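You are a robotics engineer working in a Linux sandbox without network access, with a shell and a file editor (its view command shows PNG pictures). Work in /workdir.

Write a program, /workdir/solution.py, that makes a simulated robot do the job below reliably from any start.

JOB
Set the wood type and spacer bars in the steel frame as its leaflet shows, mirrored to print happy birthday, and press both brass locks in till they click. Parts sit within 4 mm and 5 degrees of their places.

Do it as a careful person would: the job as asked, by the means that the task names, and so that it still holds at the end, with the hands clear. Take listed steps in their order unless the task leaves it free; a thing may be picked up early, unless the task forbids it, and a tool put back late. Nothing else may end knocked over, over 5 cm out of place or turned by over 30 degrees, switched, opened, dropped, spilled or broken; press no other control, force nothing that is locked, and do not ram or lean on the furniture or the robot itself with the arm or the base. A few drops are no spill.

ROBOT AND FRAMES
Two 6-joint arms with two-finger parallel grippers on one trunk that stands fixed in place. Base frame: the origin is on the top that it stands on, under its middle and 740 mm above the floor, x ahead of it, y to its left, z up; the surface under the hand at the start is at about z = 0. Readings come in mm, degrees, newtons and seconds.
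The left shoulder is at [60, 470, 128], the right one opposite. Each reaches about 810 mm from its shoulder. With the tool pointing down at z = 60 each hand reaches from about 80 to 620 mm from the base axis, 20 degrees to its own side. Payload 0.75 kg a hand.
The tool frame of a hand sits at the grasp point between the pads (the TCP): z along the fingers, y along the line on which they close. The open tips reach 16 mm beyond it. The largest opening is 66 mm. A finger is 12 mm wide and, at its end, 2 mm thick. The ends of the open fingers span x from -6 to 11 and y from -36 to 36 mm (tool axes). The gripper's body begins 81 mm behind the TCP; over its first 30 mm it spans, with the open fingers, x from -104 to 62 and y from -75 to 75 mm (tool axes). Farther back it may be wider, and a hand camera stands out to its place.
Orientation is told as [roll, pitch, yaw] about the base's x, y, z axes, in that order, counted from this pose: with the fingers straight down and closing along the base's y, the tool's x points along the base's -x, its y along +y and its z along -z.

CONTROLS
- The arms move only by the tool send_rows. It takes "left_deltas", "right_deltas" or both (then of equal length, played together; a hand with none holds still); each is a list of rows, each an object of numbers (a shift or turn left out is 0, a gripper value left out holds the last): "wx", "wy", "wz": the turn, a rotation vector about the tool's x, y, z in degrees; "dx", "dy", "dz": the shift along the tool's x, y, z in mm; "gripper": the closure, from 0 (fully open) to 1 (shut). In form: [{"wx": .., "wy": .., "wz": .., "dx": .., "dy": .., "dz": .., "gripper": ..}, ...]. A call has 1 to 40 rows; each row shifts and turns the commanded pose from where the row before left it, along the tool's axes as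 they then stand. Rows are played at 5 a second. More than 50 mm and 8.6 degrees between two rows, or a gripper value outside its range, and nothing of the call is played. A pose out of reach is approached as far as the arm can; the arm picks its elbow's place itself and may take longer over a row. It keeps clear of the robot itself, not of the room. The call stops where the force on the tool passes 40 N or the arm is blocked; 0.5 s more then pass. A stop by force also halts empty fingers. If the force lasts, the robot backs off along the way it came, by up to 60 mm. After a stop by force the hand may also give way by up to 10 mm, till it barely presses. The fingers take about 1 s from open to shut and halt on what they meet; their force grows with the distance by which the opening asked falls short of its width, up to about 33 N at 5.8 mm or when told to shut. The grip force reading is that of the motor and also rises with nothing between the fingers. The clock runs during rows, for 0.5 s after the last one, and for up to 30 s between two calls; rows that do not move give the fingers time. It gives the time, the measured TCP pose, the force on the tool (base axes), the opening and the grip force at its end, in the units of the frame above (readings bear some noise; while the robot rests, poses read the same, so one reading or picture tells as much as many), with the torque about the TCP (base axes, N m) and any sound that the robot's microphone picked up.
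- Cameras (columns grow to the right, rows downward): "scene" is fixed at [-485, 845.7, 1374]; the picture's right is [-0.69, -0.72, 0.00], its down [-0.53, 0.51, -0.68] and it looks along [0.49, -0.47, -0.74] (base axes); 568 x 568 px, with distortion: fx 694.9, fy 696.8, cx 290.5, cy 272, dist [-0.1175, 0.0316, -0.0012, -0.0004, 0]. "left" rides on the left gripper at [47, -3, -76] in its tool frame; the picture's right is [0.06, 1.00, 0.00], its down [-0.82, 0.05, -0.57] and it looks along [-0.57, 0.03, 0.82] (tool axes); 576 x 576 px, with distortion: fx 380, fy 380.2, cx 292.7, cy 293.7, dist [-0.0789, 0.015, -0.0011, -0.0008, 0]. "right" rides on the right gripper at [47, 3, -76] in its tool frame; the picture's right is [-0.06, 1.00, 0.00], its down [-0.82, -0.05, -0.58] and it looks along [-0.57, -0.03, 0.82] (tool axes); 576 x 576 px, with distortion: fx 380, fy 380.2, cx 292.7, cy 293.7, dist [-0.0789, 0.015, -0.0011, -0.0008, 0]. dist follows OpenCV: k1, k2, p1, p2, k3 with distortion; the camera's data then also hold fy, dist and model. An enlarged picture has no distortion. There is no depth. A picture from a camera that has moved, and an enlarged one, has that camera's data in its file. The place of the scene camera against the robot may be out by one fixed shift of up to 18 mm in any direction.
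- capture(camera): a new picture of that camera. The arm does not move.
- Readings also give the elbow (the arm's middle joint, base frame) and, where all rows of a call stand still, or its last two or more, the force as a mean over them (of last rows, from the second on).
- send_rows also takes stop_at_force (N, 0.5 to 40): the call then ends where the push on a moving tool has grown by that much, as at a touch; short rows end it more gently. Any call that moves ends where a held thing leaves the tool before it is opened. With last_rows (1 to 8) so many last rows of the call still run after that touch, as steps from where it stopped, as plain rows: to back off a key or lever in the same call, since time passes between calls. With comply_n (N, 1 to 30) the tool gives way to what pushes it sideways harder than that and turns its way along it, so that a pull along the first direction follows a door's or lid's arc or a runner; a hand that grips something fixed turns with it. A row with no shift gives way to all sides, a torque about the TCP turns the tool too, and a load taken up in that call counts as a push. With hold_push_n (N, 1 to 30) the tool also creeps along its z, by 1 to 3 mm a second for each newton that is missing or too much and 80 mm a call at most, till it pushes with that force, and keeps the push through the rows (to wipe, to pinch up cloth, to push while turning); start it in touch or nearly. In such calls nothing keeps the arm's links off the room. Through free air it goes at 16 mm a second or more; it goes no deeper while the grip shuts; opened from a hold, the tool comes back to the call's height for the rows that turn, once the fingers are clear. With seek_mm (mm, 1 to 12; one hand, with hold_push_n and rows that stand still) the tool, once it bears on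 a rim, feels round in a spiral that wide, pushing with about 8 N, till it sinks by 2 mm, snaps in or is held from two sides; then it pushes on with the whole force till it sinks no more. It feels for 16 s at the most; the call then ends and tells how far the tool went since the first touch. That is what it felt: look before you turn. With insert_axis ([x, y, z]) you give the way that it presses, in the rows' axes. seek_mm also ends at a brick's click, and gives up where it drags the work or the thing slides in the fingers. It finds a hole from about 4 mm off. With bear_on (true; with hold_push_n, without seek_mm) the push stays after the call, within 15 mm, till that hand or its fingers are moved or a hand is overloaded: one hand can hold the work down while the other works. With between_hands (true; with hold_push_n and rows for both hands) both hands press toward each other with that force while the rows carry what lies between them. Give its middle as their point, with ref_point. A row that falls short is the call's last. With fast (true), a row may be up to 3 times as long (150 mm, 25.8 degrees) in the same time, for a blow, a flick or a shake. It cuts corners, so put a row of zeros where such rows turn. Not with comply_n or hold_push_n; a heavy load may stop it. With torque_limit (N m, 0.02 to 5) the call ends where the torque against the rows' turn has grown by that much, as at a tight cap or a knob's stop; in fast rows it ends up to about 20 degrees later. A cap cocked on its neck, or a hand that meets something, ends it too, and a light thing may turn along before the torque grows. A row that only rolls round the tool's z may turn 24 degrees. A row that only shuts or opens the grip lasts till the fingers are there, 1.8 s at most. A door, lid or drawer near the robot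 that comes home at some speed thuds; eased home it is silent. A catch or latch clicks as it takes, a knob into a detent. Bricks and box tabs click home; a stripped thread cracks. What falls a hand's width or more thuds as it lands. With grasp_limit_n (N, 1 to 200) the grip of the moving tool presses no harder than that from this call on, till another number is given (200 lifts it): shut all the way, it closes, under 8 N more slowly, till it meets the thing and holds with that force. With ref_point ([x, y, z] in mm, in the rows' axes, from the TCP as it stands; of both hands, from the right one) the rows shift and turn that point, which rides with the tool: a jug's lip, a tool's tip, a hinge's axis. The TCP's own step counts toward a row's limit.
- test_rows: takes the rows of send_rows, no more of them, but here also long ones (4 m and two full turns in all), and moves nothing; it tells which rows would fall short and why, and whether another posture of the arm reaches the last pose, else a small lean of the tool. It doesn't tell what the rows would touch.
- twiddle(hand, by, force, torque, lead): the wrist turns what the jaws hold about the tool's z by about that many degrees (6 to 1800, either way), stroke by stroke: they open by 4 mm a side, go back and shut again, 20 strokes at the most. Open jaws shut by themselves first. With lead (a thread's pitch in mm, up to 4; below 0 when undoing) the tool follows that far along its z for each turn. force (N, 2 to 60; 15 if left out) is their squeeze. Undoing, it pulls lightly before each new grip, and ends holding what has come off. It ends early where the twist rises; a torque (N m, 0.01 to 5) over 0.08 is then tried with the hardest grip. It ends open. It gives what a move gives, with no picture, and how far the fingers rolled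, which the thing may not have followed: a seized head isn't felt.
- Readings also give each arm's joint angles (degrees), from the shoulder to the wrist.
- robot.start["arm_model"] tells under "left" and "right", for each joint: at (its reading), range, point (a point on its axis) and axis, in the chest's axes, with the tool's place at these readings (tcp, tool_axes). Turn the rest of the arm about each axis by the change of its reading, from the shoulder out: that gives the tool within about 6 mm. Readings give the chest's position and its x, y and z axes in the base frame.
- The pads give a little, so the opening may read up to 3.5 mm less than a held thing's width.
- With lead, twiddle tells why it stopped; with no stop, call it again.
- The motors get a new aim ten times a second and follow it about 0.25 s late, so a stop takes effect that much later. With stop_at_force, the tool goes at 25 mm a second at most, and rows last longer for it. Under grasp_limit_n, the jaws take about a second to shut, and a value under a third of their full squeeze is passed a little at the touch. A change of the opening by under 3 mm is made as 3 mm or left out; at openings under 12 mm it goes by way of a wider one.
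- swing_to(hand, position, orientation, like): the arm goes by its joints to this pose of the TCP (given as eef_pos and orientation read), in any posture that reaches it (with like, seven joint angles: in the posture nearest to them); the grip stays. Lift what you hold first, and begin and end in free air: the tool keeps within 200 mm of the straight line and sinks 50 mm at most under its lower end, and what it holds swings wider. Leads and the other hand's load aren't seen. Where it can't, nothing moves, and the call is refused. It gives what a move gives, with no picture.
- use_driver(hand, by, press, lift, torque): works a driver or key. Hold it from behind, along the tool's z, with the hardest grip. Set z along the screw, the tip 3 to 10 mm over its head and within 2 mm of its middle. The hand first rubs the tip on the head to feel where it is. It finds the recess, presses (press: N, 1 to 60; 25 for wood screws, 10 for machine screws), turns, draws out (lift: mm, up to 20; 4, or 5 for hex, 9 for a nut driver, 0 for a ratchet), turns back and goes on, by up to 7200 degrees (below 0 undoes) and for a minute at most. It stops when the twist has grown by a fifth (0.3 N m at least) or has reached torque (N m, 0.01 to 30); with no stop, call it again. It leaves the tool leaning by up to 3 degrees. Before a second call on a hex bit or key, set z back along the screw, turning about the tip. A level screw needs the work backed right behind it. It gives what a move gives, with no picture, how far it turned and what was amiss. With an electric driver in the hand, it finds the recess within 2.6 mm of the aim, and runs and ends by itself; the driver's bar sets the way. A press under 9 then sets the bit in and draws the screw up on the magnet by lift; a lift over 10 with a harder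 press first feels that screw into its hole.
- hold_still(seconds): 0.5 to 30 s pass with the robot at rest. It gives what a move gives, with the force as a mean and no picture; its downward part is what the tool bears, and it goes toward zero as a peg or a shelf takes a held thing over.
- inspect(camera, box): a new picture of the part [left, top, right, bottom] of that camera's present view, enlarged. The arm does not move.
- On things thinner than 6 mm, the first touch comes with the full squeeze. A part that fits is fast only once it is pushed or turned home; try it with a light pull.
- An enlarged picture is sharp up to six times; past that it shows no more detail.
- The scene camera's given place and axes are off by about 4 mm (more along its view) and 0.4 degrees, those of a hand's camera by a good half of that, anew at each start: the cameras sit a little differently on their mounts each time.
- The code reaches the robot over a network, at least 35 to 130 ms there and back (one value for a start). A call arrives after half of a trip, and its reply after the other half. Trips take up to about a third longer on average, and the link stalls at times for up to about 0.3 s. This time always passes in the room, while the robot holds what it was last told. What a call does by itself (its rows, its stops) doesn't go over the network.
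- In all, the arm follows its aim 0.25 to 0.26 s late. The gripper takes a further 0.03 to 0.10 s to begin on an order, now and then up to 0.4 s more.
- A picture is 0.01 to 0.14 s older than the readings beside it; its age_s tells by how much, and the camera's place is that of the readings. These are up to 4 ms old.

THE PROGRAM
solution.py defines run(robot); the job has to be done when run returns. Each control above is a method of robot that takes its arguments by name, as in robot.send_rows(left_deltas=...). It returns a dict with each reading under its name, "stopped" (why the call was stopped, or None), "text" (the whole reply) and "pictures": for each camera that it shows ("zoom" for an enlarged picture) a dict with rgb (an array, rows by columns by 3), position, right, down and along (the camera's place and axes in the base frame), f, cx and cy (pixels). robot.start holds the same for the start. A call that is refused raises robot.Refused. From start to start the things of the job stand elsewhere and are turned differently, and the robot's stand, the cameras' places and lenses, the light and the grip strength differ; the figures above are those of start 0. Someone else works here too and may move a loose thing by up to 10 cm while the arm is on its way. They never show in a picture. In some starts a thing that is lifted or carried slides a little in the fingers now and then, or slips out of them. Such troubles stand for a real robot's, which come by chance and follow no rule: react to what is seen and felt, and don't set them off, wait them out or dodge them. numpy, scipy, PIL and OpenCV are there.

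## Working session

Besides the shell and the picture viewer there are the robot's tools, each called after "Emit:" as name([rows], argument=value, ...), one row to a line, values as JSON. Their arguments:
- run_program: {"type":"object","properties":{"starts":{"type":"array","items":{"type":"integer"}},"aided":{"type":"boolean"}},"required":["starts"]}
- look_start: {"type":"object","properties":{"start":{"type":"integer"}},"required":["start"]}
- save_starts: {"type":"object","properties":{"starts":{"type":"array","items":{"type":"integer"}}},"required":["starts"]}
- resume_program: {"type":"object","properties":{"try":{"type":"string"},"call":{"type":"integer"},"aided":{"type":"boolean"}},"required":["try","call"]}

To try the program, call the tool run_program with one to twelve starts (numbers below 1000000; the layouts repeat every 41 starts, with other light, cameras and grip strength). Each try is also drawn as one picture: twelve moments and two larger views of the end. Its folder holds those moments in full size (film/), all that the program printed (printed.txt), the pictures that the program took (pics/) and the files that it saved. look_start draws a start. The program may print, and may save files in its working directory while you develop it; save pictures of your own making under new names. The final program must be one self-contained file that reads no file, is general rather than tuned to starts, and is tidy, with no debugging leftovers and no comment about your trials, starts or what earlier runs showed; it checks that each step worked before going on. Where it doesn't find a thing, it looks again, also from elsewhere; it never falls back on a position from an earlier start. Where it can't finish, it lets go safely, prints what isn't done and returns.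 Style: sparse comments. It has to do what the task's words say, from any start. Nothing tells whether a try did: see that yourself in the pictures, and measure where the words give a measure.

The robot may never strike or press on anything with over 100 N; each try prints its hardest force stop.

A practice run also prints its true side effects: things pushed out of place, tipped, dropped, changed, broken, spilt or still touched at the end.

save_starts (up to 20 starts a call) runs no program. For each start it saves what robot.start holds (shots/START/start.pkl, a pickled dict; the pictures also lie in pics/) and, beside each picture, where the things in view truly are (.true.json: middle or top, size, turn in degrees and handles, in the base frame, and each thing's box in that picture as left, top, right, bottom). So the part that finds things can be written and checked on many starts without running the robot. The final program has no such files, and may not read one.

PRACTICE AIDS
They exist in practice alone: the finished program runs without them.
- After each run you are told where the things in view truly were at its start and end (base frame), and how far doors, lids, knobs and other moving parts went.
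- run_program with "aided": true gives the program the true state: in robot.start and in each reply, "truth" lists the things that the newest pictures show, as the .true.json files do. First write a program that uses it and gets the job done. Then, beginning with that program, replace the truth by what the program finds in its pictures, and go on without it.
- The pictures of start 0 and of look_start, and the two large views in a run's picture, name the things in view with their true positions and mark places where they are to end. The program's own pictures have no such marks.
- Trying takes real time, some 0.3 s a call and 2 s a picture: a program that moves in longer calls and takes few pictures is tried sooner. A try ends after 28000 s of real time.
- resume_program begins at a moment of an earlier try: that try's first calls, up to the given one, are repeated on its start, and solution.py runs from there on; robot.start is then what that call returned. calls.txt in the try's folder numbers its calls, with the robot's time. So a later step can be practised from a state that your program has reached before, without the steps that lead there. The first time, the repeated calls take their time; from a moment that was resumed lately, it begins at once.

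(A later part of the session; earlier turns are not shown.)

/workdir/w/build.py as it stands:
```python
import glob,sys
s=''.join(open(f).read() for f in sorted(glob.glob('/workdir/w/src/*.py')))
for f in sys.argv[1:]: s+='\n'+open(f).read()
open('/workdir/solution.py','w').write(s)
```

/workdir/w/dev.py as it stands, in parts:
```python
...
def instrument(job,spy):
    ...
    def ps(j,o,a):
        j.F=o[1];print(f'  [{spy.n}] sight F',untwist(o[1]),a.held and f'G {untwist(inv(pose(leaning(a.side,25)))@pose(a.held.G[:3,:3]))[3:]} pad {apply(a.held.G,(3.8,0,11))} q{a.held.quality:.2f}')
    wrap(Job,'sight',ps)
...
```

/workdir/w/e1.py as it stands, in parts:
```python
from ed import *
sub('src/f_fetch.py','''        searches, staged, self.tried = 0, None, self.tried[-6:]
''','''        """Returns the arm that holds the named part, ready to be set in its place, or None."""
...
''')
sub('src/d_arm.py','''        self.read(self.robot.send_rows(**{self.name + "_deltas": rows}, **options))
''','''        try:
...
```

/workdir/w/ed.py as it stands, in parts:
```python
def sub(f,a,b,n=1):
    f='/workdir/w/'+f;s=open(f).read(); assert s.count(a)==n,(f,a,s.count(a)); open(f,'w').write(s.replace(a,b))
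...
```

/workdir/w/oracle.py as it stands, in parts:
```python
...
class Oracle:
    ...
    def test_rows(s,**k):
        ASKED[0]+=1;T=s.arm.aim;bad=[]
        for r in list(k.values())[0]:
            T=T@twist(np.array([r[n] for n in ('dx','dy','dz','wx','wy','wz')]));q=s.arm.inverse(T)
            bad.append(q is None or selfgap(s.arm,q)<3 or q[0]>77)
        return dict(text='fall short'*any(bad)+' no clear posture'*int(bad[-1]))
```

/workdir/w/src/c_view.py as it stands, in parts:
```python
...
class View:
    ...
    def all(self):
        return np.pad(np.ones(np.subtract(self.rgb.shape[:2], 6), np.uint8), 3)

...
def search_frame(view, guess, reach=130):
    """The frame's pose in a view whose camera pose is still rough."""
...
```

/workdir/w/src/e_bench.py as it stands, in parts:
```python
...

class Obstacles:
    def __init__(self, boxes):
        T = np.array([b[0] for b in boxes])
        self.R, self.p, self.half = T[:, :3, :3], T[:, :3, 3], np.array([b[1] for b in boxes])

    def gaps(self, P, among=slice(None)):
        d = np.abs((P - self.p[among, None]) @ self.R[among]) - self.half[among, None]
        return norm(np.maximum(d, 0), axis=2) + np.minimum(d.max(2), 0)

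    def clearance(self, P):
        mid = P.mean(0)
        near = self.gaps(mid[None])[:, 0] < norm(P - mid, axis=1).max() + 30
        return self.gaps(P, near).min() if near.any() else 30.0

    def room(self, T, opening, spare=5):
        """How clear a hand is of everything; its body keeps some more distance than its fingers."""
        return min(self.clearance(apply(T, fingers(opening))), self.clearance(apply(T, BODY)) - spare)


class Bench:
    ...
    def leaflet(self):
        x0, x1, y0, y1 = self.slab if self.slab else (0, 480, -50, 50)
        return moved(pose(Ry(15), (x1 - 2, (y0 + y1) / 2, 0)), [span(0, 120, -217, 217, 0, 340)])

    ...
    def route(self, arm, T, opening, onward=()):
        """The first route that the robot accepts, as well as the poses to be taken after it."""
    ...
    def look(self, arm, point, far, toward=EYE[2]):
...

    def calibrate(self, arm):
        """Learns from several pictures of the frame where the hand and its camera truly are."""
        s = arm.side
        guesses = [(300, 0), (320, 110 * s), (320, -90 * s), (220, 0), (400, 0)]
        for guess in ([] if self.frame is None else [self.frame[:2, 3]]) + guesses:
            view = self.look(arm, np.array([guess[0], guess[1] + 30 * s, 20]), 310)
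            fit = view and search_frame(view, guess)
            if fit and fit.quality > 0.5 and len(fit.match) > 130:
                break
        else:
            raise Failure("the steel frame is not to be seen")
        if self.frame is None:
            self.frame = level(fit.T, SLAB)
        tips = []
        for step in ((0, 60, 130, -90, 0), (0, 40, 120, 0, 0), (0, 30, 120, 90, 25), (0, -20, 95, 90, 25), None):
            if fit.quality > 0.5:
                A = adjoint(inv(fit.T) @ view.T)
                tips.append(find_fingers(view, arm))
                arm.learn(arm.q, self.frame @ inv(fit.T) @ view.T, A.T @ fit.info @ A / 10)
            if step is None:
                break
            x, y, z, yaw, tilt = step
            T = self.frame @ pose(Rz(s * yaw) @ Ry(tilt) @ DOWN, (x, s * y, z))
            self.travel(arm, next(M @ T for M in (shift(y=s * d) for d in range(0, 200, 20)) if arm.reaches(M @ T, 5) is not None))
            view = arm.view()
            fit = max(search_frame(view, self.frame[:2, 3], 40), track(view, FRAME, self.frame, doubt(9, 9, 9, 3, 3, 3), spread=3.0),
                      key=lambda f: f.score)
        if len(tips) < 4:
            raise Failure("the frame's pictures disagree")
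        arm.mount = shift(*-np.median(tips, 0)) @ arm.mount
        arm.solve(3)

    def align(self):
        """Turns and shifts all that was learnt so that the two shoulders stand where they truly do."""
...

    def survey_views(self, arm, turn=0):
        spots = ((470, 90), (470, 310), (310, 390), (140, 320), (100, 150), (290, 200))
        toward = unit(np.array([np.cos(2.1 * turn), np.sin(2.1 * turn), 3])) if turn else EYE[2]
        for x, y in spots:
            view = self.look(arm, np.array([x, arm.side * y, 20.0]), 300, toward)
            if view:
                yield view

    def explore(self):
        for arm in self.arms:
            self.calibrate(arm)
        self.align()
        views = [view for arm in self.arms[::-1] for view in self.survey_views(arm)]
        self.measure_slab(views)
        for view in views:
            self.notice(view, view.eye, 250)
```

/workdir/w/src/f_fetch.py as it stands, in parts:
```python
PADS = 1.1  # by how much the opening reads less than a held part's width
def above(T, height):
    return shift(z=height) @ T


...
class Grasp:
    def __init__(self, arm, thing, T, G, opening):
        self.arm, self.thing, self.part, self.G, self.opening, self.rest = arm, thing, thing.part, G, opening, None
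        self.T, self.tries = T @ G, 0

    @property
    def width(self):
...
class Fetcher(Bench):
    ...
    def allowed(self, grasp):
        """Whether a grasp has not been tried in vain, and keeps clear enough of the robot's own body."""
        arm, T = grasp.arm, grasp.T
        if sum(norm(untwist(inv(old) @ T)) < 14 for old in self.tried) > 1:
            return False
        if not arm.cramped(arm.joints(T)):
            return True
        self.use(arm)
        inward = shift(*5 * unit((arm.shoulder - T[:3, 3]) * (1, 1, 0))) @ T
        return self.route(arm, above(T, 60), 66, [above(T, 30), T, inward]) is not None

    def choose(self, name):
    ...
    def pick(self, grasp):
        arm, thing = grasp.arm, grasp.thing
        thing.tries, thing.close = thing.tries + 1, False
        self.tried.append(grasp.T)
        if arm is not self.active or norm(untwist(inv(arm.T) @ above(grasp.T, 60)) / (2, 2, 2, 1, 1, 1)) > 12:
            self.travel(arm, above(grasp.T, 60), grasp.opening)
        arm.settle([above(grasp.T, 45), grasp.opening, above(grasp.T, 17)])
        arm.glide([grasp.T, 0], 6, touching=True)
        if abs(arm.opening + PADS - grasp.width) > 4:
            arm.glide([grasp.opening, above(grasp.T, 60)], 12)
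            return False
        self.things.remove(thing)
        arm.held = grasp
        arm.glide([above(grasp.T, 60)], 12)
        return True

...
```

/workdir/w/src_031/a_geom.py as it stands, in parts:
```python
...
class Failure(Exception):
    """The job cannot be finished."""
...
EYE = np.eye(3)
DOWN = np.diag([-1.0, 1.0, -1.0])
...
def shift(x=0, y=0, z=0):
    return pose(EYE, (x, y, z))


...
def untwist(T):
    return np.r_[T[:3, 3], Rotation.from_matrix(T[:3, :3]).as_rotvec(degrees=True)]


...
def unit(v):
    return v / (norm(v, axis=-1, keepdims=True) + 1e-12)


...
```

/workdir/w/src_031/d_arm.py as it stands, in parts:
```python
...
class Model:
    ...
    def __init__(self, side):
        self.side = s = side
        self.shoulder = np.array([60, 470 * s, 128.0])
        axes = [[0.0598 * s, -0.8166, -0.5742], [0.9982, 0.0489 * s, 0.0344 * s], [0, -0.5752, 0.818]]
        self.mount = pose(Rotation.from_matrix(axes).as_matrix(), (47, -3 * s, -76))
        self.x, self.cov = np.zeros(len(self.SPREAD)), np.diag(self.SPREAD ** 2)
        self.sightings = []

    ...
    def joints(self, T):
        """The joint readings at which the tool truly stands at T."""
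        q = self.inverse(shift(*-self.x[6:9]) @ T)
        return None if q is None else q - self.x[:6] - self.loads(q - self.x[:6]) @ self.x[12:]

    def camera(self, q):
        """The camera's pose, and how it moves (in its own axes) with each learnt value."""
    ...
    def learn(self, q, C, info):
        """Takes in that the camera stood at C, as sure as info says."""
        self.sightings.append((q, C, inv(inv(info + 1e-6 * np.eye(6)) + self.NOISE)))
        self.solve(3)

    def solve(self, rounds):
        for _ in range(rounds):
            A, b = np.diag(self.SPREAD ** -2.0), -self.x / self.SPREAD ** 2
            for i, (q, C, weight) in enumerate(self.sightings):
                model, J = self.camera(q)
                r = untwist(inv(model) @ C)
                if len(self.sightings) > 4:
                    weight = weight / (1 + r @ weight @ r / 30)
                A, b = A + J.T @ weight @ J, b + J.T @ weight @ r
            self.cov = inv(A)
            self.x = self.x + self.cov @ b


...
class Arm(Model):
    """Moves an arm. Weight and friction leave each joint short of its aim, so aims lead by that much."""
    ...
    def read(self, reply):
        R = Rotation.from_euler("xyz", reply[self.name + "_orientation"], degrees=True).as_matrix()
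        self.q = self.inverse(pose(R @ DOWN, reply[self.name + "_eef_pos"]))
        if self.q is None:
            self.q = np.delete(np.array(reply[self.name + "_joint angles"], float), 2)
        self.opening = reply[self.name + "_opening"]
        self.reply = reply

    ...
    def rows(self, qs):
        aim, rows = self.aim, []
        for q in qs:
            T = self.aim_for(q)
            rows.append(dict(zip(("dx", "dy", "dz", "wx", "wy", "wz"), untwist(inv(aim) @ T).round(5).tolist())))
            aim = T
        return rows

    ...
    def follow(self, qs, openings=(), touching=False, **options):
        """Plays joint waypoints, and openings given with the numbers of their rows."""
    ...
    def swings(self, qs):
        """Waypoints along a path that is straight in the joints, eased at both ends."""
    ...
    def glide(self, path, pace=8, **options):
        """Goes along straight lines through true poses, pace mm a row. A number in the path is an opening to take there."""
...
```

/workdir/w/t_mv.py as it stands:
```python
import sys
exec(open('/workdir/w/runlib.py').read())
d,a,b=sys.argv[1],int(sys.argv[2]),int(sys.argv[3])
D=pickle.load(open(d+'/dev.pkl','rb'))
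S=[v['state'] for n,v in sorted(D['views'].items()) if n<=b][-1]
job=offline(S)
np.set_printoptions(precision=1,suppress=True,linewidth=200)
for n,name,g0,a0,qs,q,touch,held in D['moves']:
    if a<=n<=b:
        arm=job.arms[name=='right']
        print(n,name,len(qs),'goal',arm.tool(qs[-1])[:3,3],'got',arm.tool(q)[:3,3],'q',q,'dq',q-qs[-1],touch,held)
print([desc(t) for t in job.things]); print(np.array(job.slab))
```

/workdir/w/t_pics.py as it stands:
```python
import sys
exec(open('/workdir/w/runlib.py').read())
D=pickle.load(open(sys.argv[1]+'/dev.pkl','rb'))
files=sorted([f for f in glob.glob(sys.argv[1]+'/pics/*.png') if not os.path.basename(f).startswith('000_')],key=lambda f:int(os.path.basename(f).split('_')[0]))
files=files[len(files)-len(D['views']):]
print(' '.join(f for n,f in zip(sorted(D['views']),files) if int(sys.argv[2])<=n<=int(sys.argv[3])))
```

```bash
cd /workdir/w; python3 t_mv.py ../runs/032_start74 195 262; python3 t_mv.py ../runs/032_start74 510 519 | head -5;  python3 t_mv.py ../runs/032_start74 848 855 | head -5; python3 t_pics.py ../runs/032_start74 195 262; ls ../runs/032_start74 ../runs/032_start74/film; grep -c . ../runs/032_start74/calls.txt
```

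```text
197 left 11 goal [193.8 377.   75. ] got [194.9 376.5  74.9] q [ 49.2  -8.7 137.3 -12.5  79.5 160. ] dq [-0.   0.4 -0.3 -0.2  0.1 -0.2] False False
206 left 15 goal [190.2 415.4  82.1] got [191.4 415.7  81.5] q [ 28.9 -11.7 138.5  -5.1  82.6  -7.7] dq [-0.1  0.3 -0.1 -0.1 -0.1  0.2] False False
207 left 9 goal [190.2 415.4  39.1] got [189.7 415.1  51.6] q [ 29.2  -7.2 141.4  -5.   75.4  -7.2] dq [ 0.1 -2.1 -1.   0.2  3.2 -0.3] False False
208 left 1 goal [190.2 415.4  39.1] got [189.9 414.9  51. ] q [ 29.2  -7.1 141.4  -5.   75.3  -7.1] dq [ 0.1 -2.  -1.   0.2  3.1 -0.3] False False
209 left 1 goal [190.2 415.4  39.1] got [189.8 415.   50.9] q [ 29.2  -7.1 141.4  -5.   75.2  -7.1] dq [ 0.1 -2.  -0.9  0.2  3.  -0.3] False False
210 left 1 goal [190.2 415.4  39.1] got [189.6 415.1  50.9] q [ 29.2  -7.  141.4  -5.   75.3  -7.1] dq [ 0.2 -1.9 -0.9  0.2  3.1 -0.3] False False
211 left 6 goal [189.6 415.1  85. ] got [187.7 415.3  96.6] q [ 29.6 -13.6 137.2  -4.9  86.7  -8. ] dq [ 0.4 -1.3 -1.1 -0.   3.2 -0.1] False False
224 left 5 goal [201.  393.2  80. ] got [197.4 395.   90.8] q [ 40.3 -10.7 135.8  -9.6  84.4 -16. ] dq [ 0.4 -1.5 -0.6  0.   3.  -0.3] False False
231 left 6 goal [189.  416.6  84.2] got [190.  416.5  85.6] q [ 26.2 -24.9 144.3  -3.2  75.1 -10.5] dq [-0.4 -0.2 -0.2  0.2  0.1 -0.1] False False
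232 left 9 goal [189.  416.6  41.2] got [187.6 416.8  41.2] q [ 26.7 -18.1 149.5  -3.6  63.7  -9.5] dq [ 0.2 -0.   0.1  0.   0.2  0.1] False False
233 left 7 goal [189.  416.6  24.2] got [189.3 417.9  24.1] q [ 25.9 -14.6 150.9  -3.8  58.6  -9.6] dq [-0.6  0.1 -0.1  0.   0.1 -0.3] True False
234 left 8 goal [189.  416.6  84.2] got [189.7 417.4  84.9] q [ 26.1 -24.8 144.4  -3.3  75.  -10.5] dq [-0.4 -0.1 -0.1  0.   0.1 -0.1] False False
236 left 13 goal [453.2 353.5  90.4] got [455.2 352.5  90. ] q [ 24.5  19.8  92.4 -18.2  77.  120.5] dq [-0.1  0.3 -0.5  0.2 -0.1 -0.3] False False
238 left 9 goal [444.9 405.3 224.7] got [445.1 404.5 225.4] q [  0.4  -1.7  95.1  17.7  76.2 118.3] dq [ 0.2 -0.2  0.1 -0.1 -0.3 -0.1] False False
240 left 12 goal [482.2 379.3  93. ] got [482.1 378.7  92.7] q [ 13.8   7.7 109.7  -6.8  43.6  18.3] dq [ 0.1  0.1 -0.2  0.   0.3 -0.3] False False
242 left 13 goal [500.6 394.1 224.7] got [500.8 393.2 226.7] q [  3.4   6.5  84.8  13.9  73.5 137. ] dq [ 0.  -0.1 -0.1  0.2 -0.   0.1] False False
249 left 13 goal [194.2 377.7  73.5] got [194.4 375.6  74. ] q [ 49.   -8.5 137.2 -12.1  79.3 160.1] dq [-0.   0.4 -0.5  0.4  0.3 -0. ] False False
257 left 15 goal [190.6 415.1  82.1] got [189.2 415.6  88.5] q [ 29.5 -11.9 137.7  -5.1  85.1  -5.9] dq [-0.  -1.2 -0.3  0.1  1.5  0.5] False False
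258 left 10 goal [190.6 415.1  39.1] got [189.2 415.6  88.4] q [ 29.5 -11.9 137.7  -5.1  85.1  -5.9] dq [-0.  -8.1 -3.9  0.3 11.8 -0.5] False False
259 left 5 goal [190.6 415.1  39.1] got [189.1 415.7  88.4] q [ 29.5 -11.9 137.7  -5.1  85.1  -5.9] dq [-0.  -8.1 -3.9  0.3 11.8 -0.5] False False
260 left 5 goal [190.6 415.1  39.1] got [189.  415.8  88.3] q [ 29.5 -11.9 137.7  -5.1  85.   -5.9] dq [-0.  -8.2 -3.8  0.3 11.8 -0.5] False False
261 left 5 goal [190.6 415.1  39.1] got [188.9 415.8  88.2] q [ 29.5 -11.8 137.7  -5.1  85.1  -5.9] dq [-0.  -8.1 -3.8  0.3 11.8 -0.5] False False
['flower@[422, 374, 20] 276/110', 'R@[296, -193, 19] 223/89', 'A@[125, -198, 10] 222/89', 'H@[480, -43, 20] 222/89', 'T@[142, 259, 11] 188/75', 'B@[170, -137, 10] 178/43', 'D@[301, 216, 18] 171/68', 'I@[487, 10, 19] 169/68', 'Y@[341, 287, 20] 166/43', 'lock_@[468, -145, 15] 216/0', 'lock_@[484, -96, 16] 202/0', 'Y@[281, -297, 19] 145/43', 'bar@[424, 190, 16] 506/118', 'B_@[184, 421, 10] 128/51', 'bar_@[444, -368, 18] 365/3', 'bar@[274, 406, 17] 207/8', 'lock_@[199, 376, 31] 73/0']
[ 189.1  527.1 -402.5  397.5]
514 left 17 goal [189.1 416.3  87.2] got [189.9 416.6  86.9] q [ 27.1 -23.9 143.6  -3.9  76.2  -9.4] dq [-0.4  0.3 -0.1  0.1 -0.  -0.1] False False
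515 left 9 goal [189.1 416.3  44.2] got [187.2 417.2  42.8] q [ 27.5 -17.7 149.1  -4.3  64.7  -8.3] dq [ 0.1 -0.   0.4 -0.  -0.2  0. ] False False
516 left 1 goal [189.1 416.3  44.2] got [189.2 415.9  43.5] q [ 27.5 -17.4 148.6  -4.2  64.7  -8.4] dq [ 0.   0.3 -0.   0.1 -0.1 -0.1] False False
517 left 7 goal [189.1 416.3  27.2] got [188.1 416.6  26.4] q [ 27.5 -14.3 150.4  -4.4  60.   -7.5] dq [ 0.1  0.1  0.1  0.  -0.1  0.5] True False
518 left 8 goal [189.1 416.3  87.2] got [188.1 415.1  87.6] q [ 27.6 -24.3 143.7  -3.6  76.4  -9.2] dq [ 0.1 -0.2 -0.   0.4  0.1  0.1] False False
850 left 10 goal [189.5 413.3  83.3] got [187.5 414.3  81.7] q [ 29.6 -10.6 138.3  -4.6  83.8  -5.4] dq [ 0.4  0.4  0.3 -0.2  0.   0.9] False False
851 left 9 goal [189.5 413.3  40.3] got [190.  414.8  41.8] q [ 28.9  -4.7 141.6  -4.8  73.6  -5.6] dq [-0.3 -0.5  0.  -0.2  0.2 -0.2] False False
852 left 1 goal [189.5 413.3  40.3] got [189.7 413.8  41.2] q [ 29.1  -4.4 141.5  -4.6  73.6  -5.4] dq [-0.2 -0.2 -0.  -0.   0.2 -0.1] False False
853 left 7 goal [189.5 413.3  23.3] got [188.8 415.2  25.1] q [ 29.4  -1.6 142.8  -5.2  69.6  -4.9] dq [ 0.2 -0.5  0.2 -0.5  0.4  0.1] True False
854 left 8 goal [189.5 413.3  83.3] got [189.3 413.   84.8] q [ 29.4 -11.2 137.8  -4.4  84.2  -6.2] dq [ 0.2 -0.2 -0.2  0.   0.4  0. ] False False
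../runs/032_start74/pics/234_left.png ../runs/032_start74/pics/262_left.png ../runs/032_start74/pics/275_left.png ../runs/032_start74/pics/277_left.png ../runs/032_start74/pics/280_left.png ../runs/032_start74/pics/282_left.png ../runs/032_start74/pics/289_left.png
../runs/032_start74:
calls.txt
dev.pkl
film
film.png
log.txt
pics
printed.txt
solution.py
state0.pkl
state1.pkl
state2.pkl
state3.pkl
state4.pkl
state5.pkl

../runs/032_start74/film:
00_0s.png
01_58s.png
02_146s.png
03_237s.png
04_368s.png
05_570s.png
06_933s.png
07_1151s.png
08_1424s.png
09_1752s.png
10_2154s.png
11_2615s.png
3264
```

```bash
cd /workdir/w; cat t_cal2.py; cat probe.py | head -40; cat ed.py
```

```text
exec(open('runlib.py').read())
from multiprocessing import Pool
def one(d):
    D=pickle.load(open(d+'/dev.pkl','rb'));ns=sorted(D['views'])
    V,_=load_run(d,31);last=offline(V[ns[min(len(ns)-1,30)]].state)
    job=offline(V[ns[0]].state);job.frame=None;it=iter(ns);log=[]
    for arm in job.arms:
        Model.__init__(arm,arm.side)
        def view(arm=arm):
            v=copy.copy(V[next(it)]);assert v.arm==arm.name
            arm.q=v.state['arms'][arm.side<0]['q'];v.T=arm.camera(arm.q)[0];v.tool=v.T@inv(arm.mount);return v
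        arm.view=view
    job.look=lambda arm,*a:arm.view();job.travel=lambda *a:None
    try:
        for arm in job.arms: job.calibrate(arm)
        job.align()
    except Exception as e: return d,repr(e)
    out=[]
    for arm,old in zip(job.arms,last.arms):
        r=np.array([untwist(inv(arm.camera(q)[0])@(job.frame@inv(job.frame)@C)) for q,C,w in arm.sightings])
        dev=max(norm(arm.tool(q)[:3,3]-old.tool(q)[:3,3]) for q in [s[0] for s in arm.sightings]+[arm.joints(pose(DOWN,(x,arm.side*y,30))) for x,y in((480,330),(130,250))])
        res=[]
        for q,C,w in arm.sightings:
            e=untwist(inv(arm.camera(q)[0])@job.M@C);res.append(e@w@e)
        out.append((len(r),round(float(dev),1),int(max(res))))
    return d,out
al=Bench.align
def align(self):
    F=self.frame;al(self);self.M=self.frame@inv(F)
Bench.align=align
if __name__=='__main__':
    for d,o in Pool(2).imap(one,sorted(glob.glob('../runs/02[78]_*')+glob.glob('../runs/03[12]_*'))): print(d[8:],o,end=' | ',flush=True)
import pickle
def run(robot):
    rng=np.random.default_rng(2);out=[]
    arm=Arm(robot,'right');arm.SAG=np.zeros(3);arm.aim=arm.forward(arm.q)
    n=0
    while n<900:
        az=rng.uniform(-10,75);R=Rz(rng.uniform(0,360))@Ry(rng.uniform(-55,45))@Rx(rng.choice([0,0,rng.uniform(-25,25)]))@DOWN;z=rng.choice([15,30,60,90,130,200])
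        qs=[arm.inverse(pose(R,arm.shoulder*(1,1,0)+Rz(az)@(r,0,0)+(0,0,z))) for r in np.arange(300,40,-8)]
        k=next((i for i,q in enumerate(qs) if q is None or (q<LIMITS[:,0]).any() or (q>LIMITS[:,1]).any() or abs(q[3])>120 or q[4]<8),len(qs))
        if k<8: continue
        qs=qs[:k];pre=list(np.linspace(arm.q,qs[0],7)[1:-1])
        n+=1;out.append((np.array(pre+qs),robot.test_rows(right_deltas=arm.rows(pre+qs))['text']))
    pickle.dump(out,open('probe.pkl','wb'))
def sub(f,a,b,n=1):
    f='/workdir/w/'+f;s=open(f).read(); assert s.count(a)==n,(f,a,s.count(a)); open(f,'w').write(s.replace(a,b))
def between(f,a,b,new):
    f='/workdir/w/'+f;s=open(f).read(); i=s.index(a); j=s.index(b,i) if b else len(s); open(f,'w').write(s[:i]+new+s[j:])
```

```bash
cd /workdir/w; cat > probe2.py <<'E'
def run(robot):
    arm=Arm(robot,'left')
    q=np.array([29.2,-15,135,-5,90,-7.])
    arm.follow(arm.swings([q]),fast=True);print(arm.reply['text'][:600]);print(arm.reply.keys())
    T=arm.T
    for d in (10,20,30,40,50):
        goal=shift(-d,0.3*d,0)@T
        print('TEST',robot.test_rows(left_deltas=arm.rows([arm.joints(goal)]))['text'][:300])
        try: arm.glide([goal],4)
        except Mishap as m: print('mishap',m)
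        t=arm.reply['text'];print(d,(arm.T-goal)[:3,3].round(1),arm.reply['stopped'],repr(t[:t.find('left_eef')][:400]),repr(t[-300:]) if d==50 else '')
    arm.glide([T],4);print((arm.T-T)[:3,3].round(1))
E
python3 build.py probe2.py
```

```text
(no output)
```

Emit:
run_program(starts=[33])

```text
start 33: the program ran to its end; ended at 17 s after 12 calls; force stops 0; side effects: none; picture: runs/033_start33/film.png
truly, at the start (base frame, mm): steel type frame middle [325.0, 0.0, 17.0], turned -90.0 degrees; flower block middle [424.0, 378.0, 21.0], turned -70.0 degrees; letter h block middle [203.0, -228.0, 21.0], turned -179.0 degrees; letter a block middle [137.0, 348.0, 12.0], turned -77.0 degrees; letter p block middle [414.0, -211.0, 21.0], turned 76.0 degrees; letter p block middle [183.0, 424.0, 10.0], turned 91.0 degrees; letter y block middle [287.0, -294.0, 21.0], turned -61.0 degrees; flower block middle [502.0, 222.0, 21.0], turned 177.0 degrees; letter b block middle [176.0, -137.0, 16.0], turned 62.0 degrees; letter i block middle [491.0, 13.0, 21.0], turned -21.0 degrees; letter r block middle [559.0, -274.0, 11.0], turned -157.0 degrees; letter t block middle [144.0, 261.0, 12.0], turned -145.0 degrees; letter h block middle [484.0, -40.0, 21.0], turned -155.0 degrees; letter d block middle [305.0, 218.0, 21.0], turned -4.0 degrees; letter a block middle [130.0, -196.0, 12.0], turned -21.0 degrees; letter y block middle [345.0, 289.0, 21.0], turned -62.0 degrees
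truly, at the end (base frame, mm): steel type frame middle [325.0, 0.0, 17.0], turned -90.0 degrees; flower block middle [424.0, 378.0, 21.0], turned -70.0 degrees; letter h block middle [203.0, -228.0, 21.0], turned -179.0 degrees; letter a block middle [137.0, 348.0, 12.0], turned -77.0 degrees; letter p block middle [414.0, -211.0, 21.0], turned 76.0 degrees; letter p block middle [183.0, 424.0, 10.0], turned 91.0 degrees; letter y block middle [287.0, -294.0, 21.0], turned -61.0 degrees; flower block middle [502.0, 222.0, 21.0], turned 177.0 degrees; letter b block middle [176.0, -137.0, 16.0], turned 62.0 degrees; letter i block middle [491.0, 13.0, 21.0], turned -21.0 degrees; letter r block middle [559.0, -274.0, 11.0], turned -157.0 degrees; letter t block middle [144.0, 261.0, 12.0], turned -145.0 degrees; letter h block middle [484.0, -40.0, 21.0], turned -155.0 degrees; letter d block middle [305.0, 218.0, 21.0], turned -4.0 degrees; letter a block middle [130.0, -196.0, 12.0], turned -21.0 degrees; letter y block middle [345.0, 289.0, 21.0], turned -62.0 degrees
t: 4.0
left_eef_pos: [189.4, 418.3, 111.1]
left_orientation: [1.1, 30.5, -37.3]
left_wrist_force: [-0.8, -0.3, -0.7]
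left_torque: [0.02, 0.04, -0.02]
left_opening: 66.0
left_grip_force: 0.1
left_joint angles: [29.2, -15.3, 0.0, 135.3, -5.2, 90.2, -7.1]
left_elbow: [40.9, 481.0, 433.0]
right_eef_pos: [359.6, -211.0, 221.1]
right_orientation: [-0.7, 1.2, 0.2]
right_wrist_force: [-1.1, 0.2, -0.5]
right_torque: [-0.02, -0.05, -0.03]
right_opening: 66.0
right_grip_force: 0.1
right_joint angles: [40.8, 8.0, 0.0, 81.2, 0.2, 92.2, 40.5]
right_elbow: [135.9, -403.9, 417.0]
left joints allow a turn abou
dict_keys(['stopped', 'text', 't', 'left_eef_pos', 'left_orientation', 'left_wrist_force', 'left_torque', 'left_opening', 'left_grip_force', 'left_joint angles', 'left_elbow', 'right_eef_pos', 'right_orientation', 'right_wrist_force', 'right_torque', 'right_opening', 'right_grip_force', 'right_joint angles', 'right_elbow', "left joints allow a turn about the tool's z of", 'chest position', 'chest axes', 'pictures'])
TEST every row is in reach
10 [-0.7  0.6  0.9] None 't: 5.9\n' 
TEST every row is in reach
20 [-0.3 -0.9 -0.4] None 't: 7.7\n' 
TEST every row is in reach
30 [-0.3  0.1 -0.4] None 't: 9.5\n' 
TEST every row is in reach
40 [-0.  -0.3 -0.4] None 't: 11.4\n' 
TEST every row is in reach
50 [-0.8  0.3 -0.2] None 't: 13.2\n' "\nright_opening: 66.0\nright_grip_force: 0.1\nright_joint angles: [40.7, 8.0, 0.0, 81.1, 0.2, 92.2, 40.5]\nright_elbow: [136.9, -404.0, 417.0]\nleft joints allow a turn about the tool's z of: [10.0, -40.0]\nchest position: [-0.1, -0.0, 128.0]\nchest axes: [[1.0, 0.0, 0.0], [0.0, 1.0, 0.0], [0.0, 0.0, 1.0]]"
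[ 1.1 -1.   0.6]
```

```bash
cd /workdir/w; cat > probe2.py <<'E'
def run(robot):
    arm=Arm(robot,'left')
    q=np.array([29.2,-25,130,-5,90,-7.])
    def rep(tag,q):
        t=arm.reply['text'];print(tag,(arm.q-q).round(1),arm.reply['stopped'],repr(t[:t.find('left_eef')][:400]),[k for k in arm.reply if k[:4] not in('left','righ','ches')])
    arm.follow(arm.swings([q]),[(0,56)],fast=True);rep('a',q)
    for q in ([29.5,-10.7,138,-5.2,83.6,-6.4],[29.5,-3.8,141.6,-5.4,73.3,-5.4],[29.5,-6,146,-5.4,76,-5.4],[29.5,-10,148,-5.4,82,-5.4],[29.5,-14,150,-5.4,88,-5.4],[29.2,-25,130,-5,90,-7.]):
        q=np.array(q)-(0,4,0,0,0,0)
        qs=list(np.linspace(arm.goal,q,8)[1:])
        print('TEST',robot.test_rows(left_deltas=arm.rows(qs))['text'][:300])
        try: arm.follow(qs)
        except Mishap as m: print('mishap',m)
        rep('b',q);print(arm.T[:3,3].round())
E
python3 build.py probe2.py
```

```text
(no output)
```

Emit:
run_program(starts=[74])

```text
start 74: the program ran to its end; ended at 14 s after 13 calls; force stops 0; side effects: none; picture: runs/034_start74/film.png
truly, at the start (base frame, mm): steel type frame middle [325.0, 0.0, 17.0], turned -90.0 degrees; flower block middle [424.0, 378.0, 21.0], turned -70.0 degrees; letter a block middle [137.0, 348.0, 12.0], turned -77.0 degrees; letter p block middle [414.0, -211.0, 21.0], turned 76.0 degrees; letter p block middle [183.0, 424.0, 10.0], turned 91.0 degrees; letter y block middle [287.0, -294.0, 21.0], turned -61.0 degrees; flower block middle [502.0, 222.0, 21.0], turned 177.0 degrees; letter b block middle [176.0, -137.0, 16.0], turned 62.0 degrees; letter i block middle [491.0, 13.0, 21.0], turned -21.0 degrees; letter r block middle [559.0, -274.0, 11.0], turned -157.0 degrees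; letter t block middle [144.0, 261.0, 12.0], turned -145.0 degrees; letter h block middle [484.0, -40.0, 21.0], turned -155.0 degrees; letter d block middle [305.0, 218.0, 21.0], turned -4.0 degrees; letter a block middle [130.0, -196.0, 12.0], turned -21.0 degrees; letter y block middle [345.0, 289.0, 21.0], turned -62.0 degrees; spacer bar middle [397.0, 240.0, 17.0], turned -90.0 degrees
truly, at the end (base frame, mm): steel type frame middle [325.0, 0.0, 17.0], turned -90.0 degrees; flower block middle [424.0, 378.0, 21.0], turned -70.0 degrees; letter a block middle [137.0, 348.0, 12.0], turned -77.0 degrees; letter p block middle [414.0, -211.0, 21.0], turned 76.0 degrees; letter p block middle [183.0, 424.0, 10.0], turned 91.0 degrees; letter y block middle [287.0, -294.0, 21.0], turned -61.0 degrees; flower block middle [502.0, 222.0, 21.0], turned 177.0 degrees; letter b block middle [176.0, -137.0, 16.0], turned 62.0 degrees; letter i block middle [491.0, 13.0, 21.0], turned -21.0 degrees; letter r block middle [559.0, -274.0, 11.0], turned -157.0 degrees; letter t block middle [144.0, 261.0, 12.0], turned -145.0 degrees; letter h block middle [484.0, -40.0, 21.0], turned -155.0 degrees; letter d block middle [305.0, 218.0, 21.0], turned -4.0 degrees; letter a block middle [130.0, -196.0, 12.0], turned -21.0 degrees; letter y block middle [345.0, 289.0, 21.0], turned -62.0 degrees; spacer bar middle [397.0, 240.0, 17.0], turned -90.0 degrees
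a [ 0.3  0.5 -0.  -0.1 -0.2  0.6] None 't: 3.8\n' ['stopped', 'text', 't', 'pictures']
TEST every row is in reach
b [-0.1 -0.1  0.  -0.1  0.4  0.2] None 't: 6.4\n' ['stopped', 'text', 't', 'pictures']
[192. 417.  92.]
TEST every row is in reach
b [-0.1 -0.2  0.1  0.   0.4 -0.3] None 't: 9.1\n' ['stopped', 'text', 't', 'pictures']
[193. 416.  49.]
TEST left hand would fall short: row 3, 4, 5, 6, 7 (row 3: the arm would meet the robot's body; short by 5.0 mm and 1.0 degrees; no clear posture reaches the last pose from here)
b [-0.1  1.7 -3.7 -0.  -2.1 -0.2] None 't: 10.1\n' ['stopped', 'text', 't', 'pictures']
[190. 418.  49.]
TEST left hand would fall short: row 1, 2, 3, 4, 5, 6, 7 (row 1: the arm would meet the robot's body; short by 8.0 mm and 1.0 degrees; no clear posture reaches the last pose from here)
b [-0.1  5.7 -5.7 -0.  -8.1 -0.2] None 't: 10.9\n' ['stopped', 'text', 't', 'pictures']
[189. 418.  49.]
TEST left hand would fall short: row 1, 2, 3, 4, 5, 6, 7 (row 1: the arm would meet the robot's body; short by 12.0 mm and 2.0 degrees; no clear posture reaches the last pose from here)
b [ -0.1   9.7  -7.6  -0.  -14.1  -0.2] None 't: 11.7\n' ['stopped', 'text', 't', 'pictures']
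[189. 418.  49.]
TEST every row is in reach
b [ 0.1 -0.4  0.2  0.  -0.1 -0. ] None 't: 14.4\n' ['stopped', 'text', 't', 'pictures']
[210. 406. 167.]
```

```bash
cd /workdir/w; cp -r src src_032; cat > /tmp/e.py <<'E'
exec(open('/workdir/w/ed.py').read())
sub('src/f_fetch.py','''        self.T, self.tries = T @ G, 0
''','''        self.T, self.tries = T @ G, 0
        self.widest = 2 * np.abs(self.T[:3, 1] @ thing.T[:3, :3]) @ self.part.half
''')
sub('src/f_fetch.py','''        if abs(arm.opening + PADS - grasp.width) > 4:
''','''        if not grasp.width - 4 < arm.opening + PADS < grasp.widest + 4:
''')
sub('src/f_fetch.py','''        inward = shift(*5 * unit((arm.shoulder - T[:3, 3]) * (1, 1, 0))) @ T
        return self.route(arm, above(T, 60), 66, [above(T, 30), T, inward]) is not None
''','''        inward = shift(*5 * unit((arm.shoulder - T[:3, 3]) * (1, 1, 0))) @ T
        return self.route(arm, above(T, 60), 66, [above(T, 30), T, inward, above(inward, 30), above(inward, 60)]) is not None
''')
sub('src/d_arm.py','''        self.side = s = side
        self.shoulder = np.array([60, 470 * s, 128.0])
        axes =''','''        self.side, self.shoulder = side, np.array([60, 470 * side, 128.0])
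        self.forget()

    def forget(self):
        s = self.side
        axes =''')
sub('src/d_arm.py','''            for i, (q, C, weight) in enumerate(self.sightings):
                model, J = self.camera(q)
                r = untwist(inv(model) @ C)
                if len(self.sightings) > 4:
                    weight = weight / (1 + r @ weight @ r / 30)
                A, b = A + J.T @ weight @ J, b + J.T @ weight @ r
            self.cov = inv(A)
            self.x = self.x + self.cov @ b
''','''            misfits = []
            for q, C, weight in self.sightings:
                model, J = self.camera(q)
                r = untwist(inv(model) @ C)
                misfits.append(r @ weight @ r)
                if len(self.sightings) > 4:
                    weight = weight / (1 + misfits[-1] / 30)
                A, b = A + J.T @ weight @ J, b + J.T @ weight @ r
            self.cov = inv(A)
            self.x = self.x + self.cov @ b
        return np.array(misfits)
''')
sub('src/d_arm.py','''    def solve(self, rounds):
        for _ in range(rounds):''','''    def solve(self):
        """Fits the learnt values to all sightings. Returns how badly each one fits."""
        for _ in range(3):''')
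sub('src/d_arm.py','self.solve(3)','self.solve()')
sub('src/e_bench.py','''    def calibrate(self, arm):
        """Learns from several pictures of the frame where the hand and its camera truly are."""
        s = arm.side
''','''    def calibrate(self, arm, attempt):
        """Learns from several pictures of the frame where the hand and its camera truly are. Tells whether they agree."""
        s = arm.side
        arm.forget()
''')
sub('src/e_bench.py','''20]), 310)
            fit = view and search_frame(view, guess)''','''20]), 310 - 20 * attempt, aslant(attempt))
            fit = view and search_frame(view, guess)''')
sub('src/e_bench.py','''        else:
            raise Failure("the steel frame is not to be seen")
''','''        else:
            return False
''')
sub('src/e_bench.py','''@ DOWN, (x, s * y, z))
            self.travel''','''@ DOWN, (x, s * y, z + 12 * attempt))
            self.travel''')
sub('src/e_bench.py','''        if len(tips) < 4:
            raise Failure("the frame's pictures disagree")
        arm.mount = shift(*-np.median(tips, 0)) @ arm.mount
        arm.solve(3)
''','''        arm.mount = shift(*-np.median(tips, 0)) @ arm.mount
        return (arm.solve() < 40).sum() >= 4
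''')
sub('src/e_bench.py','''    def survey_views(self, arm, turn=0):
        spots = ((470, 90), (470, 310), (310, 390), (140, 320), (100, 150), (290, 200))
        toward = unit(np.array([np.cos(2.1 * turn), np.sin(2.1 * turn), 3])) if turn else EYE[2]
        for x, y in spots:
            view = self.look(arm, np.array([x, arm.side * y, 20.0]), 300, toward)
''','''    def survey_views(self, arm, attempt=0):
        for x, y in ((470, 90), (470, 310), (310, 390), (140, 320), (100, 150), (290, 200)):
            view = self.look(arm, np.array([x, arm.side * y, 20.0]), 300, aslant(attempt))
''')
sub('src/e_bench.py','''        for arm in self.arms:
            self.calibrate(arm)
        self.align()
''','''        for attempt in range(4):
            self.frame = None
            if all(self.calibrate(arm, attempt) for arm in self.arms):
                break
        else:
            raise Failure("the steel frame cannot be made out")
        self.align()
''')
sub('src/e_bench.py','''class Obstacles:''','''def aslant(attempt):
    """The side to look from: from above at first, then from another side each time."""
    return unit(np.array([np.cos(2.1 * attempt), np.sin(2.1 * attempt), 3])) if attempt else EYE[2]


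class Obstacles:''')
sub('t_cal2.py','for arm in job.arms: job.calibrate(arm)','ok=[job.calibrate(arm,0) for arm in job.arms];assert all(ok),ok')
sub('t_cal2.py',"out.append((len(r),round(float(dev),1),int(max(res))))","out.append((len(r),round(float(dev),1),int(max(res)),int(sorted(res)[3])))")
E
python3 /tmp/e.py && time python3 t_cal2.py
```

```text
027_start10 [(5, 0.7, 0, 0), (5, 0.7, 2, 0)] | 027_start12 [(5, 0.3, 3, 2), (5, 0.3, 1, 0)] | 027_start14 [(5, 0.0, 2, 2), (5, 0.0, 7, 0)] | 027_start4 [(5, 0.1, 3, 1), (5, 0.0, 2, 0)] | 027_start44 [(5, 1.3, 1, 1), (5, 0.8, 1, 1)] | 027_start46 [(5, 0.1, 6, 3), (5, 0.1, 4, 0)] | 027_start48 [(5, 1.3, 3, 1), (5, 0.7, 1, 1)] | 027_start50 [(5, 0.0, 4, 1), (5, 0.0, 1, 1)] | 027_start54 [(5, 0.0, 2, 1), (5, 0.0, 3, 1)] | 027_start6 [(5, 0.5, 2, 2), (5, 0.6, 3, 0)] | 027_start63 [(5, 0.0, 1, 1), (5, 0.0, 0, 0)] | 027_start8 [(5, 0.0, 2, 2), (5, 0.0, 0, 0)] | 028_start15 [(5, 0.0, 2, 1), (5, 0.1, 1, 0)] | 028_start17 [(5, 0.1, 1, 0), (5, 0.0, 1, 0)] | 028_start19 [(5, 0.0, 1, 0), (5, 0.0, 2, 0)] | 028_start20 [(5, 0.8, 1, 1), (5, 0.8, 1, 0)] | 028_start21 [(5, 3.5, 3, 3), (5, 3.6, 1, 1)] | 028_start24 [(5, 0.0, 9, 1), (5, 0.0, 0, 0)] | 028_start26 [(5, 0.1, 1, 1), (5, 0.1, 1, 0)] | 028_start27 [(5, 0.0, 3, 2), (5, 0.0, 1, 0)] | 028_start28 [(5, 0.1, 3, 2), (5, 0.0, 2, 1)] | 028_start29 [(5, 0.2, 4, 2), (5, 0.2, 0, 0)] | 028_start57 [(5, 0.0, 7, 2), (5, 0.0, 1, 0)] | 028_start66 [(5, 0.0, 2, 2), (5, 0.0, 0, 0)] | 031_start31 [(5, 1.0, 9, 2), (5, 0.6, 1, 0)] | 031_start32 [(5, 0.8, 1, 0), (5, 1.1, 1, 0)] | 031_start34 [(5, 0.6, 3, 2), (5, 0.5, 1, 1)] | 031_start35 [(5, 0.0, 2, 0), (5, 0.0, 3, 3)] | 031_start36 [(5, 2.3, 4, 2), (5, 1.8, 0, 0)] | 031_start39 [(5, 0.9, 1, 1), (5, 0.8, 1, 0)] | 031_start40 [(5, 0.1, 1, 0), (5, 0.1,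 13, 1)] | 031_start41 [(5, 0.1, 2, 1), (5, 0.1, 1, 0)] | 031_start42 [(5, 0.0, 1, 1), (5, 0.0, 0, 0)] | 031_start43 [(5, 0.1, 2, 1), (5, 0.1, 0, 0)] | 031_start52 [(5, 2.6, 2, 1), (5, 2.0, 0, 0)] | 031_start78 [(5, 0.1, 2, 2), (5, 0.1, 0, 0)] | 032_start119 [(5, 0.0, 3, 1), (5, 0.0, 0, 0)] | 032_start59 [(5, 0.0, 2, 2), (5, 0.0, 2, 1)] | 032_start61 [(5, 0.0, 1, 1), (5, 0.0, 0, 0)] | 032_start62 [(5, 0.0, 3, 1), (5, 0.0, 1, 1)] | 032_start64 [(5, 0.0, 8, 1), (5, 0.0, 0, 0)] | 032_start67 [(5, 1.0, 3, 1), (5, 0.7, 1, 0)] | 032_start71 [(5, 0.2, 0, 0), (5, 0.4, 0, 0)] | 032_start74 [(5, 0.1, 1, 1), (5, 0.1, 1, 1)] | 032_start77 [(5, 0.0, 1, 1), (5, 0.0, 0, 0)] | 032_start79 [(5, 1.9, 3, 2), (5, 1.1, 3, 1)] | 032_start81 [(5, 25.2, 1, 0), (5, 34.3, 2, 0)] | 032_start93 [(5, 1.4, 0, 0), (5, 1.9, 2, 1)] | 
real	1m42.517s
user	3m19.515s
sys	0m1.610s
```

```bash
cd /workdir/w; python3 - <<'E'
exec(open('/workdir/w/ed.py').read())
sub('src/e_bench.py','(arm.solve() < 40)','(arm.solve() < 15)')
E
python3 build.py; cat > unused.py <<'E'
import ast,re,collections
s=open('/workdir/solution.py').read();T=ast.parse(s)
loads=collections.Counter(n.id for n in ast.walk(T) if isinstance(n,ast.Name) and isinstance(n.ctx,ast.Load))
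loads+=collections.Counter(n.attr for n in ast.walk(T) if isinstance(n,ast.Attribute) and isinstance(n.ctx,ast.Load))
for n in ast.walk(T):
    if isinstance(n,(ast.FunctionDef,ast.ClassDef)) and not loads[n.name] and not n.name.startswith('__'): print('def',n.name)
    if isinstance(n,ast.Attribute) and isinstance(n.ctx,ast.Store) and not loads[n.attr]: print('attr',n.attr)
    if isinstance(n,ast.Name) and isinstance(n.ctx,ast.Store) and not loads[n.id] and n.id!='_': print('name',n.id)
    if isinstance(n,ast.FunctionDef):
        L={m.id for m in ast.walk(n) if isinstance(m,ast.Name) and isinstance(m.ctx,ast.Load)}
        for m in ast.walk(n):
            if isinstance(m,ast.Name) and isinstance(m.ctx,ast.Store) and m.id not in L and m.id!='_': print('local',n.name,m.id)
        for a in n.args.args:
            if a.arg not in L and a.arg!='self': print('arg',n.name,a.arg)
print(max(map(len,s.splitlines())),len(s.splitlines()))
E
python3 unused.py; grep -n "\.quality" ../solution.py | cut -c1-150
```

```text
def run
local leaflet x0
145 2014
383:        self.quality, self.score = match.sum() / (len(match) + 5), (match - 0.35).sum()
462:        self.lead, self.quality, self.whole, self.close, self.tries, self.slide = 0.0, 0.0, 1.0, False, 0, 0.0
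581:        thing.quality = fit.quality
649:        return [t for t in out if t.score > 200 and t.quality > 0.4]
960:    return (inv(view.tool) @ max(fits, key=lambda f: f.quality).T)[:3, 3]
1124:            if fit and fit.quality > 0.5 and len(fit.match) > 130:
1132:            if fit.quality > 0.5:
1483:            return fit.quality * between
1495:        arm.held.quality = fit.quality
1596:        if fit.quality < 0.45:
1607:            if fit and fit.quality > 0.45:
1632:        thing.quality = fit.quality
1633:        if fit.quality > 0.46:
1637:        return bool(fit.quality > 0.46 and abs(thing.slide) < 4.5)
1798:            self.verify([t for t in self.row(slot) if self.measure(view, F, t) is False or t is thing and not t.quality])
```

```bash
cd /workdir/w; python3 - <<'E'
exec(open('/workdir/w/ed.py').read())
sub('src/f_fetch.py','''        arm.held.quality = fit.quality
''','')
sub('src/e_bench.py','x0, x1, y0, y1 = self.slab if self.slab else (0, 480, -50, 50)','_, x1, y0, y1 = self.slab or (0, 480, -50, 50)')
sub('dev.py',' q{a.held.quality:.2f}','')
E
cat cfg.py; python3 build.py dev.py cfg.py; python3 -c "exec(open('/workdir/solution.py').read())" && echo ok
```

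```text
RESUME=None;UNTIL=99;EXTRA=None;QUIET=True
ok
```

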